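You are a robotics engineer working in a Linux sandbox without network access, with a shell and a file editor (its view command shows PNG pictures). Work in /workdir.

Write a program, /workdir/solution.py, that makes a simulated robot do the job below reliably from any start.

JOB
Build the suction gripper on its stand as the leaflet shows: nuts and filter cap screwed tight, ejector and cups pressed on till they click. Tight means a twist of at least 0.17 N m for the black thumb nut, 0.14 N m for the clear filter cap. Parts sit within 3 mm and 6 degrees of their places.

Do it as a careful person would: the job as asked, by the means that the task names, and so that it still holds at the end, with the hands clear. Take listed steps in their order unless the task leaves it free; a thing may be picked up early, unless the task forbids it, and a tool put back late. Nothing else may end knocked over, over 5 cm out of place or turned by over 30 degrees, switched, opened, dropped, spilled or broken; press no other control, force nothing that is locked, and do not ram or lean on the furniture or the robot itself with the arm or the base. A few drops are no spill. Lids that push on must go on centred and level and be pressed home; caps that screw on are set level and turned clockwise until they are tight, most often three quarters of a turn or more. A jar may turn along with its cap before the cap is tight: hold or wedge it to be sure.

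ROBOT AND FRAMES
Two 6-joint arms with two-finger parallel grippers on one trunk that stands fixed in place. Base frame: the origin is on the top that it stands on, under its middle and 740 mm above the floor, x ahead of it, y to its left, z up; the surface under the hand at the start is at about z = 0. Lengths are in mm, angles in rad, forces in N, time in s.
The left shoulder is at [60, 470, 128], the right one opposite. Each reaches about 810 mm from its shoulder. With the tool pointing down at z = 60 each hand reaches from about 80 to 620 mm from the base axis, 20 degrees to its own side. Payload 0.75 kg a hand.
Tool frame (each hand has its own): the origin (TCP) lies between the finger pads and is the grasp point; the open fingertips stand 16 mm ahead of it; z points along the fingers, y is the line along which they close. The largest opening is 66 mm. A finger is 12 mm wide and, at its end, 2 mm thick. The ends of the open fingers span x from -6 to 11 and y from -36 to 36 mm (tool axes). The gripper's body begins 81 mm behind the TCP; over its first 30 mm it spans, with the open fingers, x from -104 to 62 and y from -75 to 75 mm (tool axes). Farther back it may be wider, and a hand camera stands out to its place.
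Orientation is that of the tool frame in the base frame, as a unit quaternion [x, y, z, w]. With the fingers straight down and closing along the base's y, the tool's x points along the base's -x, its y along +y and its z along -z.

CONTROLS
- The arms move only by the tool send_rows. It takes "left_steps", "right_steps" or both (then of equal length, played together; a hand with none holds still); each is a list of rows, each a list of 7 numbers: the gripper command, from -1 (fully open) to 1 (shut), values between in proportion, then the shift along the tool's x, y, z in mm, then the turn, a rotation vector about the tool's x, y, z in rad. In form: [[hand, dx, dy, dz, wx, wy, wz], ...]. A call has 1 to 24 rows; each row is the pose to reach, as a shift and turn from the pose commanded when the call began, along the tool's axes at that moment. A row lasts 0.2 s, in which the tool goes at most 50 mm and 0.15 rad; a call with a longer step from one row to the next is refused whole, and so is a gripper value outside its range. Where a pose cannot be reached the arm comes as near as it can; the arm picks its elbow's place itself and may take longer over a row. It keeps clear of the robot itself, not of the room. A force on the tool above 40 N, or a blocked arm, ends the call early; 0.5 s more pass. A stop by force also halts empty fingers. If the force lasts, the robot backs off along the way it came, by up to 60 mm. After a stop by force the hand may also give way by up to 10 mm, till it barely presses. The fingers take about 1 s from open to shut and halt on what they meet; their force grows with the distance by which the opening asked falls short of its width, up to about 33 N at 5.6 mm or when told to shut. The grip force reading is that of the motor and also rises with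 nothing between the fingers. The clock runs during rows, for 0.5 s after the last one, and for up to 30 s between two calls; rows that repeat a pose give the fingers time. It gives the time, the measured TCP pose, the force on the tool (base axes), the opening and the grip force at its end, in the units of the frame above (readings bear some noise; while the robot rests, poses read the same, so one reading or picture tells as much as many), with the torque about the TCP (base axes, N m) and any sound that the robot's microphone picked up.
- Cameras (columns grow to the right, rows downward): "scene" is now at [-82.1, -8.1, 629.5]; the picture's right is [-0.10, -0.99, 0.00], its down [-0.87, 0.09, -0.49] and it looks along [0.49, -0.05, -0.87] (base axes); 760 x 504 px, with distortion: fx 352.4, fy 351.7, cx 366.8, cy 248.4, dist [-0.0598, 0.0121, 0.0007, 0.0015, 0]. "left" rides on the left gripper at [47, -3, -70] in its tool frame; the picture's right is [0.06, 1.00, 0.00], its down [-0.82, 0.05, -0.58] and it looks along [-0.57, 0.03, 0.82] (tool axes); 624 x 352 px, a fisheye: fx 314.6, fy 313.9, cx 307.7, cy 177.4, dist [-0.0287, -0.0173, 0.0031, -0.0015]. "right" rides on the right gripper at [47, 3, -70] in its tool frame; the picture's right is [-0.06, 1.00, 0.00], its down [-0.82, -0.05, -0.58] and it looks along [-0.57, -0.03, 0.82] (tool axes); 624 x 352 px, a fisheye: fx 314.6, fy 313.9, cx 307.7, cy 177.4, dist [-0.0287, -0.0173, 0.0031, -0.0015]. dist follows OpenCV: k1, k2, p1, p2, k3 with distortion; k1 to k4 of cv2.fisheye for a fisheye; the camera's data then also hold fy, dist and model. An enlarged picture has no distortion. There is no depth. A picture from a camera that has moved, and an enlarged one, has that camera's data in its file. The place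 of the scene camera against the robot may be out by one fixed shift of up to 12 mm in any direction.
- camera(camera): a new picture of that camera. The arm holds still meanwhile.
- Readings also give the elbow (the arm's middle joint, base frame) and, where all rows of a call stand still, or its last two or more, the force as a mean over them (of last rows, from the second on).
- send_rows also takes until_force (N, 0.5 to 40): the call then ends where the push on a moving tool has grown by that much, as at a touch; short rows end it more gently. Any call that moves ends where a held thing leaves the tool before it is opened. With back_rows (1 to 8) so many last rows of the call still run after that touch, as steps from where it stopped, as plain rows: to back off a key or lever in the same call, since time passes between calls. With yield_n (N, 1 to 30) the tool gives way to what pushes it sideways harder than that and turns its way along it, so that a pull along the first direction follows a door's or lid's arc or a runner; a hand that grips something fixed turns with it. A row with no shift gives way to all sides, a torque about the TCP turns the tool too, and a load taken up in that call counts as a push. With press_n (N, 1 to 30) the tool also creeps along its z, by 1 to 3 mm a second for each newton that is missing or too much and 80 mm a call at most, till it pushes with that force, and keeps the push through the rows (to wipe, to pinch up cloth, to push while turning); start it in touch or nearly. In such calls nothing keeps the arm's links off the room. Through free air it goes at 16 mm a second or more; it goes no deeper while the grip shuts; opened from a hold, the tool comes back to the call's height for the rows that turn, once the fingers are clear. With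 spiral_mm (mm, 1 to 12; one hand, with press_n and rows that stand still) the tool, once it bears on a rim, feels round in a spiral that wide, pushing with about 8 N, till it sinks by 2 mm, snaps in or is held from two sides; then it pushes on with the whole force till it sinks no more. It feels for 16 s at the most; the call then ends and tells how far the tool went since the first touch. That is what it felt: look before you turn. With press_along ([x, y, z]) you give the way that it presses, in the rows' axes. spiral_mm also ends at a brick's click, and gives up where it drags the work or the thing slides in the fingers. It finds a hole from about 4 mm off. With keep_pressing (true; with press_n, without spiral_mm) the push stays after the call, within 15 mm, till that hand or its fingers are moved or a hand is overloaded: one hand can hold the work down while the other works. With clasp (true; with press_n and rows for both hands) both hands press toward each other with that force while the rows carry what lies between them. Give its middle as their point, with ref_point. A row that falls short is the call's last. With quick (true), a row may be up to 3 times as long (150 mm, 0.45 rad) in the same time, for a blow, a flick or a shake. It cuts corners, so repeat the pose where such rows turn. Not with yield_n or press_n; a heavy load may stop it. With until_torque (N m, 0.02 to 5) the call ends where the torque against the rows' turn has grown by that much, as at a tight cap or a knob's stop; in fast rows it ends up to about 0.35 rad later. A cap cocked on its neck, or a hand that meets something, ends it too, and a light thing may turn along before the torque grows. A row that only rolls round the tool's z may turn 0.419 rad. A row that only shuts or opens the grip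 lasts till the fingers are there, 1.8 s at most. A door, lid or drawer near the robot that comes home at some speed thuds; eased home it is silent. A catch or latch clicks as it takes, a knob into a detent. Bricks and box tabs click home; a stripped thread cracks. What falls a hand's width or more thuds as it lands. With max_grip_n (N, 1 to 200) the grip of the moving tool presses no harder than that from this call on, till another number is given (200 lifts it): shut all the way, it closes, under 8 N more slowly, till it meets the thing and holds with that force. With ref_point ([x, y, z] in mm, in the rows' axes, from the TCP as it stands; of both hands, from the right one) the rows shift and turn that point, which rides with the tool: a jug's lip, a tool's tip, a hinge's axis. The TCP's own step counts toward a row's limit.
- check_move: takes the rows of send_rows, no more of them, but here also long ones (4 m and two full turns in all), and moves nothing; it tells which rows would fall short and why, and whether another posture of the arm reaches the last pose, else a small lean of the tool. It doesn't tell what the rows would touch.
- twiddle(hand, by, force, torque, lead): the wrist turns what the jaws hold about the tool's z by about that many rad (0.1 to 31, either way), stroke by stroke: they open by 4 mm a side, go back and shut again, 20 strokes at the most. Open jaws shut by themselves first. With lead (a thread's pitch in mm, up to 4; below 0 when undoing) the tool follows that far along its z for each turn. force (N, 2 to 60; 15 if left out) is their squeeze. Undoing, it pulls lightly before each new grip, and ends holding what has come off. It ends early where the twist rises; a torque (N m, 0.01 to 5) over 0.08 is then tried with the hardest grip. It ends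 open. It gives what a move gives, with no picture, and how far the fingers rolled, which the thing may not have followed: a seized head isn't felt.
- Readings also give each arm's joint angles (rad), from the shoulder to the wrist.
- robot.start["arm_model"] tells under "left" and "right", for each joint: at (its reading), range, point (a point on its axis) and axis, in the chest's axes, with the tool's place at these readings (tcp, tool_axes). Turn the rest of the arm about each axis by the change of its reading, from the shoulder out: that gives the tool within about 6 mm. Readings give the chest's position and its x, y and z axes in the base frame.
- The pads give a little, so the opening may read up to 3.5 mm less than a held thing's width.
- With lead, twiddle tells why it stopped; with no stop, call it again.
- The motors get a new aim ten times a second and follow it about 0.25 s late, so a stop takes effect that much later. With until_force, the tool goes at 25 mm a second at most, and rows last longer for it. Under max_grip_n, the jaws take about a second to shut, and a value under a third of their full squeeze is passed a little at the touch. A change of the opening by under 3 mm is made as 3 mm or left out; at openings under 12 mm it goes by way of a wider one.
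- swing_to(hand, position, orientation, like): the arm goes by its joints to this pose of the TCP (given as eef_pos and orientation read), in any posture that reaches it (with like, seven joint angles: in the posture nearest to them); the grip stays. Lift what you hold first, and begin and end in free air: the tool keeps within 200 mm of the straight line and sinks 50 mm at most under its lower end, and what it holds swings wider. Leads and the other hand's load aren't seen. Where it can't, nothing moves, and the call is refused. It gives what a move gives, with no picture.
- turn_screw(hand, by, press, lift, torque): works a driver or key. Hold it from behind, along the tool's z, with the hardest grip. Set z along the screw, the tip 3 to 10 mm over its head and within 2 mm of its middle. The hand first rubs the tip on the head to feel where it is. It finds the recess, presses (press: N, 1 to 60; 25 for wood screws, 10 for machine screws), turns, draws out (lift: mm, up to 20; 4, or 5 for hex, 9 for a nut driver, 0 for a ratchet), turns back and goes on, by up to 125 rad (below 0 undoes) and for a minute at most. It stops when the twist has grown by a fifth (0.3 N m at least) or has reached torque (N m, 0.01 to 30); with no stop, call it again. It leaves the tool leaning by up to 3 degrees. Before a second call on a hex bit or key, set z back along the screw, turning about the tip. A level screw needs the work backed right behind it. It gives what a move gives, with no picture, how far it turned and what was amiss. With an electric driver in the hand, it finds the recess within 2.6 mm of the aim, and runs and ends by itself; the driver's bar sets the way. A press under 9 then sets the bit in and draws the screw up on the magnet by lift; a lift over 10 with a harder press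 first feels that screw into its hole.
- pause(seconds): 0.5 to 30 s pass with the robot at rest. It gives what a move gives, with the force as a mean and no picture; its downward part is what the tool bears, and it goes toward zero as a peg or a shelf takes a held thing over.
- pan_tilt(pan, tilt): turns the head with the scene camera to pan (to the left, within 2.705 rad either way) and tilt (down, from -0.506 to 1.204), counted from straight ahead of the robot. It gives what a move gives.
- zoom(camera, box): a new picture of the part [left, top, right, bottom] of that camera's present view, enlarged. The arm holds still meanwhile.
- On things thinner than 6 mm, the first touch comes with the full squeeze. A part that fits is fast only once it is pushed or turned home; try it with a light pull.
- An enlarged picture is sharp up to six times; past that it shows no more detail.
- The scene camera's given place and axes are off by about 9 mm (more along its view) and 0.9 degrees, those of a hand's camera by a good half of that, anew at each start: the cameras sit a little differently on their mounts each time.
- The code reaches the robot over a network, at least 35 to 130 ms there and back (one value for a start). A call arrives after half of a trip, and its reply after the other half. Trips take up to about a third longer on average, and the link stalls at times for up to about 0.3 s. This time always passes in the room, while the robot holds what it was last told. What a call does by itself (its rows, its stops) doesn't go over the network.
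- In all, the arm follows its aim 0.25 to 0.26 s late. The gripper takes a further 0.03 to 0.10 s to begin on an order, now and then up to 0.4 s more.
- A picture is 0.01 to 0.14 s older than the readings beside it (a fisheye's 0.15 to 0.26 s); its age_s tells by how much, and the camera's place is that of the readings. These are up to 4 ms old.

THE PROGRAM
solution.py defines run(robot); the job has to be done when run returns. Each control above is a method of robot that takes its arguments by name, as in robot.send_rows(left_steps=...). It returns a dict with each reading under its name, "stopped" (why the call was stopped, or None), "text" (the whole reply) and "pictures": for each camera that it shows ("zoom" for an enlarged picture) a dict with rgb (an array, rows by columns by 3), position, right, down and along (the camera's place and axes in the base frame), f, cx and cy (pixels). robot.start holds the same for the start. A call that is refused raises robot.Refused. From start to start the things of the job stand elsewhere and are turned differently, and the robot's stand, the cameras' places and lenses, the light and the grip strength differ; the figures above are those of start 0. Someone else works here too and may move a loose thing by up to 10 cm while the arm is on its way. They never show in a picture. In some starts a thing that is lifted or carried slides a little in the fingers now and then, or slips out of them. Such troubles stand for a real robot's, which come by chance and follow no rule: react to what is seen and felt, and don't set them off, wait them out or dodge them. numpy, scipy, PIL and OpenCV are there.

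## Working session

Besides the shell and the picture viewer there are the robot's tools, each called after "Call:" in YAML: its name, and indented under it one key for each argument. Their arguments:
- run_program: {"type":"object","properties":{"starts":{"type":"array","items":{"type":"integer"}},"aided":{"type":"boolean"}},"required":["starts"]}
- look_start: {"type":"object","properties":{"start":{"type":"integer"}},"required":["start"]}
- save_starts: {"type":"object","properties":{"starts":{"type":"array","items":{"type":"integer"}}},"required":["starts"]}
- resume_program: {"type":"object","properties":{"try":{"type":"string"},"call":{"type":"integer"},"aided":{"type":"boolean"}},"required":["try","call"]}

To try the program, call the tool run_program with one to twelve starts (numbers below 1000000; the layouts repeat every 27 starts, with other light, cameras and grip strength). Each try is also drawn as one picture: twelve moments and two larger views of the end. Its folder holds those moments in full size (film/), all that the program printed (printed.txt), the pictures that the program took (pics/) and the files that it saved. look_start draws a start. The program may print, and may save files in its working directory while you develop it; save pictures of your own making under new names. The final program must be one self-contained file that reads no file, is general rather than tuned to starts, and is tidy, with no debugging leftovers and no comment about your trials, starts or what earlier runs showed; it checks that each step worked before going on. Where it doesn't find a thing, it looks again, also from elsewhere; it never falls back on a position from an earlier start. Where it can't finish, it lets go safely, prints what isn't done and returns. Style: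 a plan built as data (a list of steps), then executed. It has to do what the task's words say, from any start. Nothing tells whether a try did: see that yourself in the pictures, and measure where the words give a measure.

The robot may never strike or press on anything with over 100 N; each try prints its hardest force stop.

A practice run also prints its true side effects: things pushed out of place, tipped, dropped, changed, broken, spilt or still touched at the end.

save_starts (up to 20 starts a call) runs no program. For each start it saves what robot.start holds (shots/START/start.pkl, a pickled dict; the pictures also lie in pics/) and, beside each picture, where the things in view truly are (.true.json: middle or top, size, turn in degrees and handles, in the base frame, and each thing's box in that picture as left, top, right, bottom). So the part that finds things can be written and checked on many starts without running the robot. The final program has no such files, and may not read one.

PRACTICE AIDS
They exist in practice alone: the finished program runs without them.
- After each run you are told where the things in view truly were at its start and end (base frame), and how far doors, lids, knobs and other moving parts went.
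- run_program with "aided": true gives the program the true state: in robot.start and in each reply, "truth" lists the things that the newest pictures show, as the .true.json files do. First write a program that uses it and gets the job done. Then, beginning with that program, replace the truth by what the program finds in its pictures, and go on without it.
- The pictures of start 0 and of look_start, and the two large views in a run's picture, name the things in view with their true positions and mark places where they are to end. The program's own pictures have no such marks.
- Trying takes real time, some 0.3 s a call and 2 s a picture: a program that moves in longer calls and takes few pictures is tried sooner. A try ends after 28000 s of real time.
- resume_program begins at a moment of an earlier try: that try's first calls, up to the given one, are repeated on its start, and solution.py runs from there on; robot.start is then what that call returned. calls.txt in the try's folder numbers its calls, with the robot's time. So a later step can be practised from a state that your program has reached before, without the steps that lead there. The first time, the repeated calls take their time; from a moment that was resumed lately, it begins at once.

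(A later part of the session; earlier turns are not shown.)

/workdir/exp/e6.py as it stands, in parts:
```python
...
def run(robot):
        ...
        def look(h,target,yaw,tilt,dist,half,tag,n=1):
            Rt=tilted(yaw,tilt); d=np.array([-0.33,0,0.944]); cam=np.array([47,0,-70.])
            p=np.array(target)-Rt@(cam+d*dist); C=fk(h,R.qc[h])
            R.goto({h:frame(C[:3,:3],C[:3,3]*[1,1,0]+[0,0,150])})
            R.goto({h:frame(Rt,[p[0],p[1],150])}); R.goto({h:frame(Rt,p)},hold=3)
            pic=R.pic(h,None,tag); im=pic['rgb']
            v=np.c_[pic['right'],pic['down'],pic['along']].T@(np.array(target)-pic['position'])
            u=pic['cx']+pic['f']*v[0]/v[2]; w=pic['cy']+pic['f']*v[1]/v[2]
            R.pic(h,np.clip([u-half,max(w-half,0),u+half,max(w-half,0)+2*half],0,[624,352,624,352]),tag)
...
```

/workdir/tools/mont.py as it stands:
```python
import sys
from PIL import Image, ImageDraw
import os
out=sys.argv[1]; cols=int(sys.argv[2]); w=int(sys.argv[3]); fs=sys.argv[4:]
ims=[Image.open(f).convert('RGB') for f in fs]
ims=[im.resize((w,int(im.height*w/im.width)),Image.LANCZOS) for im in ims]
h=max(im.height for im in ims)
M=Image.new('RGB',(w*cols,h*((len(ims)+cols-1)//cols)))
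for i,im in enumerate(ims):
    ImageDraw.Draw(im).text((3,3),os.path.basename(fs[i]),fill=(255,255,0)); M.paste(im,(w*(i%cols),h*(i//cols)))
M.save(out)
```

View /tmp/b.png

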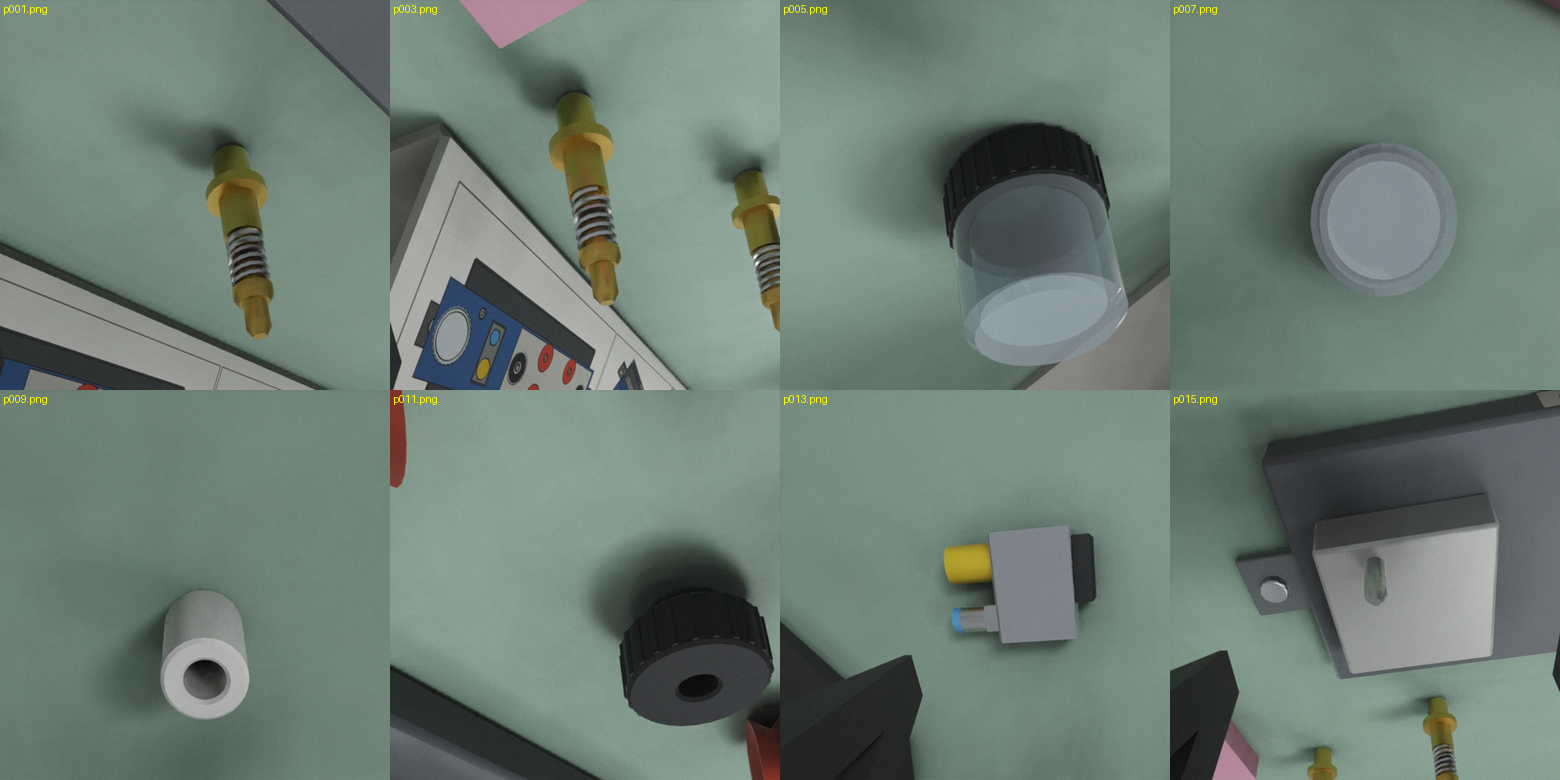

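```bash
cd /workdir
cat > src/10_geometry.py <<'EOF'
# ---------------------------------------------------------------- rigid motions

UP = np.array([0.0, 0.0, 1.0])


def rot(vector):
    return cv2.Rodrigues(np.asarray(vector, float))[0]


def rot_x(angle):
    return rot([angle, 0.0, 0.0])


def rot_y(angle):
    return rot([0.0, angle, 0.0])


def rot_z(angle):
    return rot([0.0, 0.0, angle])


def turn_of(matrix):
    return Rotation.from_matrix(matrix[:3, :3]).as_rotvec()


def frame(turn=None, place=(0.0, 0.0, 0.0)):
    pose = np.eye(4)
    if turn is not None:
        pose[:3, :3] = turn
    pose[:3, 3] = place
    return pose


def shift(x=0.0, y=0.0, z=0.0):
    return frame(None, (x, y, z))


def inverse(pose):
    return frame(pose[:3, :3].T, -pose[:3, :3].T @ pose[:3, 3])


def apply(pose, points):
    return np.asarray(points, float) @ pose[:3, :3].T + pose[:3, 3]


def nudged(pose, step):
    """The pose after a small shift and turn along its own axes."""
    return pose @ frame(rot(step[3:]), step[:3])


def offset(pose, origin):
    """Shift and turn from origin to pose, along the axes of origin."""
    relative = inverse(origin) @ pose
    return np.r_[relative[:3, 3], turn_of(relative)]


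def gap(pose, origin):
    """Shift and turn from origin to pose, along the base's axes."""
    return np.r_[pose[:3, 3] - origin[:3, 3], turn_of(pose[:3, :3] @ origin[:3, :3].T)]


def unit(vectors):
    vectors = np.asarray(vectors, float)
    return vectors / np.maximum(np.linalg.norm(vectors, axis=-1, keepdims=True), 1e-9)


def norm(vector):
    return float(np.linalg.norm(vector))


def wrap(angle):
    return (angle + np.pi) % (2 * np.pi) - np.pi


def angle_between(a, b):
    return float(np.arccos(np.clip(unit(a) @ unit(b), -1, 1)))


def swing(a, b):
    """The shortest turn that takes direction a to direction b."""
    axis = np.cross(a, b)
    if norm(axis) < 1e-9:
        axis = np.cross(a, [0.6, 0.8, 0.01])
    return rot(unit(axis) * angle_between(a, b))


def heading(vector):
    return float(np.arctan2(vector[1], vector[0]))
EOF
cat > src/20_solids.py <<'EOF'
# ---------------------------------------------------------------- solids and their edges

PAINTS = ("plain", "red", "yellow", "blue", "pink", "dark", "light")


class Prism:
    """A convex solid, given by its corners."""

    def __init__(self, corners, paint="plain"):
        self.paint = PAINTS.index(paint)
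        self.corners = np.array(corners, float)
        hull = ConvexHull(self.corners)
        planes = hull.equations
        self.planes = planes[np.unique(planes.round(3), axis=0, return_index=True)[1]]
        self.lines = []
        for face, neighbours in enumerate(hull.neighbors):
            for other in neighbours[neighbours > face]:
                if planes[face, :3] @ planes[other, :3] < 0.97:
                    a, b = np.intersect1d(hull.simplices[face], hull.simplices[other])
                    self.lines.append((self.corners[a], self.corners[b], planes[face], planes[other]))

    def edges(self, eye, step):
        for a, b, one, other in self.lines:
            facing = [plane[:3] @ eye + plane[3] > 0 for plane in (one, other)]
            if any(facing):
                yield line_edge(a, b, unit(one[:3] + other[:3]), step, 0 if all(facing) else self.paint)

    def hides(self, points, rays):
        height = points @ self.planes[:, :3].T + self.planes[:, 3]
        rate = rays @ self.planes[:, :3].T
        cut = -height / np.where(np.abs(rate) < 1e-9, 1e-9, rate)
        enter = np.where(rate <= -1e-9, cut, 0).max(1)
        return np.maximum(enter, 0) < np.where(rate > -1e-9, cut, 1).min(1)

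    def distance(self, points):
        return (points @ self.planes[:, :3].T + self.planes[:, 3]).max(1)

    def skin(self, step):
        low, high = self.corners.min(0), self.corners.max(0)
        axes = [np.linspace(a, b, int((b - a) / step) + 2) for a, b in zip(low, high)]
        grid = np.stack(np.meshgrid(*axes), -1).reshape(-1, 3)
        return np.vstack([grid[np.abs(self.distance(grid) + 0.1 * step) < 0.11 * step], self.corners])


def block(x, y, z, paint="plain"):
    return Prism([(a, b, c) for a in x for b in y for c in z], paint)


class Lathe:
    """A solid of revolution about an upright axis; its outline is a rising list of (radius, height)."""

    def __init__(self, outline, paint="plain", at=(0.0, 0.0), drawn=True):
        self.paint, self.drawn = PAINTS.index(paint), drawn
        self.outline = np.array(outline, float)
        self.at = np.r_[at, 0.0]
        low, high = self.outline[:-1], self.outline[1:]
        rising = high[:, 1] - low[:, 1] > 1e-3
        self.low, self.high = low[rising], high[rising]
        self.slope = (self.high[:, 0] - self.low[:, 0]) / (self.high[:, 1] - self.low[:, 1])
        along = unit(high - low)
        self.normals = np.vstack([[0, -1], np.c_[along[:, 1], -along[:, 0]], [0, 1]])

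    def edges(self, eye, step):
        if not self.drawn:
            return
        eye = eye - self.at
        for (radius, z), below, above in zip(self.outline, self.normals, self.normals[1:]):
            if below @ above < 0.9:
                points, tangents, radial = circle(radius, z, step)
                sight = eye - points
                facing = [(radial * sight).sum(1) * n[0] + sight[:, 2] * n[1] > 0 for n in (below, above)]
                out = unit(below + above)
                seen = facing[0] | facing[1]
                paint = np.where(facing[0] & facing[1], 0, self.paint)
                yield points[seen] + self.at, tangents[seen], (radial * out[0] + UP * out[1])[seen], paint[seen]
        away, bearing = max(np.hypot(eye[0], eye[1]), 1e-6), heading(eye)
        for low, high, slope in zip(self.low, self.high, self.slope):
            cosine = (low[0] + slope * (eye[2] - low[1])) / away
            if abs(cosine) < 1:
                for side in (-1, 1):
                    angle = bearing + side * np.arccos(cosine)
                    radial = np.array([np.cos(angle), np.sin(angle), 0.0])
                    a, b = (self.at + radial * r + UP * z for r, z in (low, high))
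                    yield line_edge(a, b, unit(radial - UP * slope), step, self.paint)

    def hides(self, points, rays):
        points = points - self.at
        climb = np.where(np.abs(rays[:, 2:]) < 1e-6, 1e-6, rays[:, 2:])
        a, b = (self.low[:, 1] - points[:, 2:]) / climb, (self.high[:, 1] - points[:, 2:]) / climb
        first, last = np.maximum(np.minimum(a, b), 0), np.minimum(np.maximum(a, b), 1)
        radius, growth = self.low[:, 0] + self.slope * (points[:, 2:] - self.low[:, 1]), self.slope * climb
        square = (rays[:, :2] ** 2).sum(1)[:, None] - growth ** 2
        linear = (rays[:, :2] * points[:, :2]).sum(1)[:, None] - radius * growth
        fixed = (points[:, :2] ** 2).sum(1)[:, None] - radius ** 2
        nearest = np.clip(-linear / np.maximum(square, 1e-9), first, last)
        least = np.min([square * t * t + 2 * linear * t + fixed for t in (first, last, nearest)], 0)
        return ((least < 0) & (first < last)).any(1)

    def skin(self, step):
        rings = []
        closed = np.vstack([[0.5, self.outline[0, 1]], self.outline, [0.5, self.outline[-1, 1]]])
        for a, b in zip(closed, closed[1:]):
            for share in np.linspace(0, 1, int(norm(b - a) / step) + 1, endpoint=False):
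                rings.append(circle(*(a + share * (b - a)), step)[0])
        return np.vstack(rings) + self.at


class Opening:
    """The rim of a round hole or a square pocket in a level face."""

    def __init__(self, at, size, paint="plain", facing=1):
        self.at, self.size, self.paint, self.facing = np.array(at, float), size, PAINTS.index(paint), facing

    def edges(self, eye, step):
        if (eye[2] - self.at[2]) * self.facing < 0.15 * norm(eye - self.at):
            return
        lift = UP * self.facing * 0.3
        if np.isscalar(self.size):
            points, tangents, radial = circle(self.size, 0.0, step / 1.5)
            yield points + self.at, tangents, unit(lift - radial), np.full(len(points), self.paint)
        else:
            corners = np.array([[1, 1, 0], [-1, 1, 0], [-1, -1, 0], [1, -1, 0]]) * np.r_[self.size, 0]
            for a, b in zip(corners, np.roll(corners, -1, 0)):
                yield line_edge(a + self.at, b + self.at, unit(lift - unit(a + b)), step, self.paint)


def circle(radius, z, step):
    angles = np.linspace(0, 2 * np.pi, max(8, int(2 * np.pi * radius / step)), endpoint=False)
    radial = np.c_[np.cos(angles), np.sin(angles), np.zeros(len(angles))]
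    return radial * radius + UP * z, np.c_[-radial[:, 1], radial[:, 0], radial[:, 2]], radial


def line_edge(a, b, out, step, paint):
    count = max(1, int(norm(b - a) / step))
    shares = (np.arange(count)[:, None] + 0.5) / count
    return a + shares * (b - a), np.tile(unit(b - a), (count, 1)), np.tile(out, (count, 1)), np.full(count, paint)


class Shape:
    """A rigid thing made of solids and openings."""

    def __init__(self, *pieces, spacing=5.0):
        self.pieces = pieces
        self.solids = [piece for piece in pieces if not isinstance(piece, Opening)]
        self.skin = np.vstack([solid.skin(spacing) for solid in self.solids])
        self.low, self.high = self.skin.min(0), self.skin.max(0)
        self.middle = (self.low + self.high) / 2
        self.radius = float(np.linalg.norm(self.skin - self.middle, axis=1).max())

    def edges(self, eye, step):
        """Points, tangents, outward directions and paints of the edges that face the eye."""
        found = [edge for piece in self.pieces for edge in piece.edges(eye, step)]
        return [np.concatenate(column) for column in zip(*found)]

    def hides(self, points, eye):
        rays = eye - points
        share = np.clip(((self.middle - points) * rays).sum(1) / (rays ** 2).sum(1), 0, 1)
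        near = np.linalg.norm(points + share[:, None] * rays - self.middle, axis=1) < self.radius + 1
        hidden = np.zeros(len(points), bool)
        if near.any():
            hidden[near] = np.any([solid.hides(points[near], rays[near]) for solid in self.solids], 0)
        return hidden


class Body:
    """A shape at a pose."""

    def __init__(self, shape, pose):
        self.shape, self.pose = shape, pose

    @property
    def middle(self):
        return apply(self.pose, self.shape.middle)

    @property
    def skin(self):
        return apply(self.pose, self.shape.skin)
EOF
cat > src/30_views.py <<'EOF'
# ---------------------------------------------------------------- pictures and model fitting


class View:
    """An enlarged (pinhole) picture, with the pose of its camera in the base frame."""

    def __init__(self, picture, pose, balance=(1.0, 1.0, 1.0), covers=()):
        self.rgb = picture["rgb"].astype(np.float32) * np.float32(balance)
        self.f, self.centre = picture["f"], np.array([picture["cx"], picture["cy"]])
        self.size = np.array(self.rgb.shape[1::-1])
        self.pose, self.covers = pose, list(covers)
        self.tone = cv2.GaussianBlur(np.sqrt(self.rgb + 4), (0, 0), 0.8)
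        self.maps = {}

    def project(self, points):
        local = apply(inverse(self.pose), points)
        return local[..., :2] / np.maximum(local[..., 2:], 1e-3) * self.f + self.centre

    def rays(self, pixels):
        flat = (np.asarray(pixels, float) - self.centre) / self.f
        return np.concatenate([flat, np.ones_like(flat[..., :1])], -1) @ self.pose[:3, :3].T

    def on_level(self, pixels, z):
        rays = self.rays(pixels)
        return self.pose[:3, 3] + rays * (z - self.pose[2, 3]) / np.minimum(rays[..., 2:], -1e-3)

    def scale(self, point):
        """Pixels per mm at this point."""
        return self.f / max(apply(inverse(self.pose), point)[2], 20.0)

    def holds(self, pixels, margin=3):
        return ((pixels > margin) & (pixels < self.size - 1 - margin)).all(-1)

    def paint(self, name):
        """How much each pixel looks like this paint, from 0 to 1."""
        if name not in self.maps:
            r, g, b = cv2.split(np.log(cv2.GaussianBlur(self.rgb, (0, 0), 1.0) + 6))
            brightness = (r + g + b) / 3
            level = np.log(BENCH_GREY)
            measure = {
                "red": lambda: np.minimum((r - g - 0.62) / 0.3, (r - b - 0.55) / 0.3),
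                "yellow": lambda: np.minimum.reduce([(g - b - 0.36) / 0.3, (r - b - 0.4) / 0.3, (0.62 - r + g) / 0.2]),
                "blue": lambda: (b - r - 0.42) / 0.3,
                "pink": lambda: np.minimum.reduce([(r - g - 0.14) / 0.2, (b - g + 0.04) / 0.1, (0.75 - r + g) / 0.2]),
                "dark": lambda: np.minimum((level - 0.55 - brightness) / 0.4, (0.16 - np.abs(g - r)) / 0.16 + 0.2),
                "light": lambda: np.minimum.reduce([(brightness - level + 0.45) / 0.3, (0.08 - g + (r + b) / 2) / 0.08,
                                                    (0.17 - np.abs(r - g)) / 0.1]),
                "bench": lambda: np.minimum((g - (r + b) / 2 - 0.07) / 0.08, (g - r - 0.05) / 0.08),
            }[name]()
            self.maps[name] = np.clip(measure + 0.5, 0, 1)
        return self.maps[name]

    def edges(self, body, others=(), step=6.0):
        """The body's edges that this view should show: local points, pixels, outward normals, paints."""
        eye = self.pose[:3, 3]
        local_eye = apply(inverse(body.pose), eye)
        spacing = max(step / self.scale(body.middle), body.shape.radius / 90)
        points, tangents, outs, paints = body.shape.edges(local_eye, spacing)
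        world = apply(body.pose, points)
        pixels = self.project(world)
        keep = np.flatnonzero(self.holds(pixels))
        keep = keep[~body.shape.hides((points + 0.25 * outs)[keep], local_eye)]
        lifted = apply(body.pose, points + 0.25 * outs)
        for other in (*others, *self.covers):
            if other is not body and len(keep):
                back = inverse(other.pose)
                keep = keep[~other.shape.hides(apply(back, lifted[keep]), apply(back, eye))]
        along = self.project(world[keep] + 0.1 * tangents[keep] @ body.pose[:3, :3].T) - pixels[keep]
        normals = unit(along[:, ::-1] * [1, -1])
        outward = ((self.project(lifted[keep]) - pixels[keep]) * normals).sum(1)
        return points[keep], pixels[keep], normals * np.where(outward < 0, -1, 1)[:, None], paints[keep]

    def sample(self, image, pixels):
        pixels = pixels.astype(np.float32)
        return cv2.remap(image, pixels[..., 0], pixels[..., 1], cv2.INTER_LINEAR, borderMode=cv2.BORDER_REPLICATE)

    def steps_across(self, pixels, normals, reach):
        """The three clearest steps in tone along each normal: their offsets and strengths."""
        offsets = np.arange(-reach - 2, reach + 3.0)
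        line = pixels[:, None] + offsets[:, None] * normals[:, None]
        aside = (normals[:, ::-1] * [1, -1])[:, None] * 1.3
        tones = sum(self.sample(self.tone, line + k * aside) for k in (-1, 0, 1)) / 3
        slope = np.linalg.norm(tones[:, 2:] - tones[:, :-2], axis=2) / 2
        before, middle, after = slope[:, :-2], slope[:, 1:-1], slope[:, 2:]
        peaks = np.where((middle >= before) & (middle > after), middle, 0)
        place = offsets[2:-2] + 0.5 * (before - after) / np.minimum(before - 2 * middle + after, -1e-6)
        best = np.argsort(-peaks, 1)[:, :3]
        strength = np.take_along_axis(peaks, best, 1)
        strength[(strength < FAINTEST_EDGE) | (strength < 0.25 * strength[:, :1])] = 0
        return np.take_along_axis(place, best, 1), strength


BENCH_GREY = 140.0
FAINTEST_EDGE = 0.09


def stiffness(spread):
    """Information matrix of independent spreads (mm, mm, mm, degrees, degrees, degrees)."""
    return np.diag(1 / (np.array(spread, float) * [1, 1, 1, DEGREE, DEGREE, DEGREE]) ** 2)


def fit(views, bodies, free, others=(), reaches=(10, 5, 3)):
    """Move the free bodies and views until the bodies' edges lie on the edges in the pictures.

    free maps a body or view to the information matrix, along its own axes, that ties it to its present pose.
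    Returns the share of each body's edges that were matched, and the joint information matrix.
    """
    movers = list(free)
    anchors = [mover.pose.copy() for mover in movers]
    prior = block_diag(*free.values())
    information, matched = prior, {}
    for reach in reaches:
        marks = []
        for view in views:
            for body in bodies:
                points, pixels, normals, _ = view.edges(body, (*bodies, *others))
                if len(points):
                    places, strengths = view.steps_across(pixels, normals, reach)
                    levels = (pixels * normals).sum(1)[:, None] + places
                    marks.append((view, body, points, normals, levels, strengths))
        for width in np.geomspace(reach * 1.3, max(reach * 0.45, 1.4), 5):
            information = prior.copy()
            pull = prior @ np.concatenate([offset(m.pose, a) for m, a in zip(movers, anchors)])
            matched = {body: np.zeros(2) for body in bodies}
            for view, body, points, normals, levels, strengths in marks:
                relative = inverse(view.pose) @ body.pose
                local = apply(relative, points)
                flat = local[:, :2] / local[:, 2:]
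                misses = ((flat * view.f + view.centre) * normals).sum(1)[:, None] - levels
                trust = np.clip(1 - (misses / width) ** 2, 0, 1) ** 2 * np.minimum(strengths / 0.35, 1)
                pick = trust.argmax(1)[:, None]
                miss, weight = (np.take_along_axis(v, pick, 1)[:, 0] for v in (misses, trust))
                matched[body] += ((weight > 0) & (np.abs(miss) < 1.2)).sum(), len(points)
                slope = np.c_[normals, -(normals * flat).sum(1)] * view.f / local[:, 2:]
                rows = np.zeros((len(points), 6 * len(movers)))
                if body in free:
                    own, k = slope @ relative[:3, :3], 6 * movers.index(body)
                    rows[:, k:k + 6] = np.c_[own, np.cross(points, own)]
                if view in free:
                    k = 6 * movers.index(view)
                    rows[:, k:k + 6] = -np.c_[slope, np.cross(local, slope)]
                weight = weight / (0.35 * width) ** 2 * min(1, 80 / max(weight.sum(), 1))
                information += rows.T @ (rows * weight[:, None])
                pull += rows.T @ (miss * weight)
            step = -np.linalg.solve(information, pull)
            for k, mover in enumerate(movers):
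                mover.pose = nudged(mover.pose, step[6 * k:6 * k + 6])
    return {body: hits / max(total, 12) for body, (hits, total) in matched.items()}, information
EOF
cat > src/00_head.py <<'EOF'
"""Builds the suction gripper on its stand, as its leaflet shows.

The head camera surveys the bench and the hand cameras correct the arms' readings. Each part is found by fitting
its drawing to the pictures, stood up if it lies, measured in the fingers, lined up by sight and then pushed or
screwed home. PLAN, at the end, lists the steps; each is checked before the next one begins.
"""
import itertools

import cv2
import numpy as np
from scipy.linalg import block_diag
from scipy.spatial import ConvexHull
from scipy.spatial.transform import Rotation

DEGREE = np.pi / 180
EOF
cat > tools/lib.py <<'EOF'
import glob, pickle, sys, os, time
_upto=os.environ.get('UPTO','99')
for _f in sorted(glob.glob('/workdir/src/[0-9][0-9]_*.py')):
    if os.path.basename(_f)[:2]<=_upto: exec(compile(open(_f).read(),_f,'exec'))
np.set_printoptions(linewidth=200,suppress=True,precision=2)
def load_pics(run):
    L=pickle.load(open(f'/workdir/runs/{run}/log.pkl','rb'))
    out={}
    for e in L:
        if e['tag']=='pic':
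            e['path']=f'/workdir/runs/{run}/'+e['file']; out[int(e['file'][1:4])]=e
    return out
def campose(m):
    return frame(Rotation.from_matrix(np.c_[m['right'],m['down'],m['along']]).as_matrix(),m['position'])
def mkview(e,**kw):
    p=dict(e['meta']); p['rgb']=cv2.imread(e['path'])[:,:,::-1]
    v=View(p,campose(p),**kw); v.e=e; return v
def overlay(view,bodies,others=(),k=1,gain=1.0):
    im=np.clip(view.rgb[:,:,::-1]*gain,0,255).astype(np.uint8).copy()
    if k!=1: im=cv2.resize(im,None,fx=k,fy=k,interpolation=cv2.INTER_CUBIC)
    for b in bodies:
        P,uv,n,pt=view.edges(b,(*bodies,*others))
        if not len(P): continue
        pl,st=view.steps_across(uv,n,3); ok=((np.abs(pl)<1.2)&(st>0)).any(1)
        for u,o in zip(uv,ok): cv2.circle(im,tuple((((u+0.5)*k-0.5)*16).astype(int)),20,(0,255,0) if o else (255,0,255),-1,cv2.LINE_AA,4)
    return im
def montage(ims,cols,path='/tmp/a.png',w=None):
    if w: ims=[cv2.resize(i,(w,int(i.shape[0]*w/i.shape[1])),interpolation=cv2.INTER_AREA) for i in ims]
    h=max(i.shape[0] for i in ims); w=max(i.shape[1] for i in ims)
    M=np.zeros((h*((len(ims)+cols-1)//cols),w*cols,3),np.uint8)
    for k,i in enumerate(ims): M[h*(k//cols):h*(k//cols)+i.shape[0],w*(k%cols):w*(k%cols)+i.shape[1]]=i
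    cv2.imwrite(path,M)
EOF
cd runs/009_start0; python3 ../../tools/mont.py /tmp/a.png 2 760 p001.png p005.png p006.png p008.png
```

```text
(no output)
```

View /tmp/a.png

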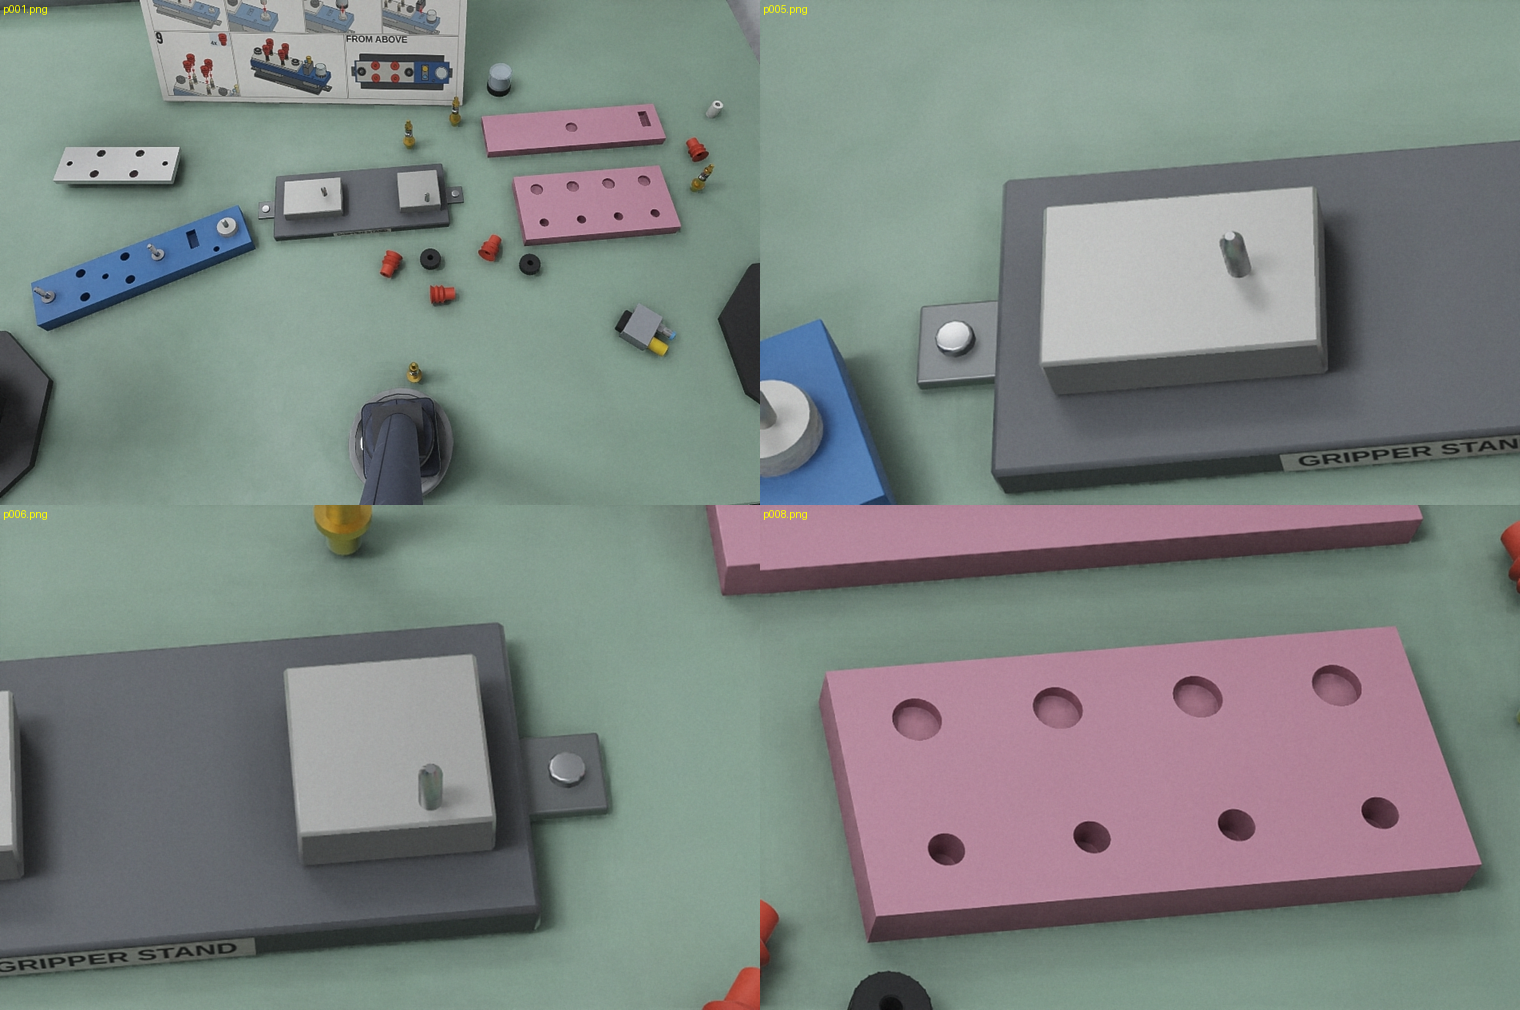

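```bash
cd /workdir; ls; ls src exp tools runs; wc -l src/* tools/* exp/*
```

```text
exp
pics
runs
shots
solution.py
src
start0
tools
exp:
base0.py
e1.py
e2.py
e3.py
e4.py
e5.py
e6.py

runs:
001_start0
003_start0
004_start0
004_start4
004_start5
005_start0
005_start4
006_start0
007_start0
008_start0
009_start0
010_start0

src:
00_head.py
10_geometry.py
20_solids.py
30_views.py
kin0.py

tools:
a1.py
a2.py
lib.py
mont.py
   15 src/00_head.py
   88 src/10_geometry.py
  177 src/20_solids.py
  148 src/30_views.py
   42 src/kin0.py
   15 tools/a1.py
    7 tools/a2.py
   32 tools/lib.py
   11 tools/mont.py
   43 exp/base0.py
   12 exp/e1.py
   11 exp/e2.py
   34 exp/e3.py
    5 exp/e4.py
   51 exp/e5.py
   37 exp/e6.py
  728 total
```

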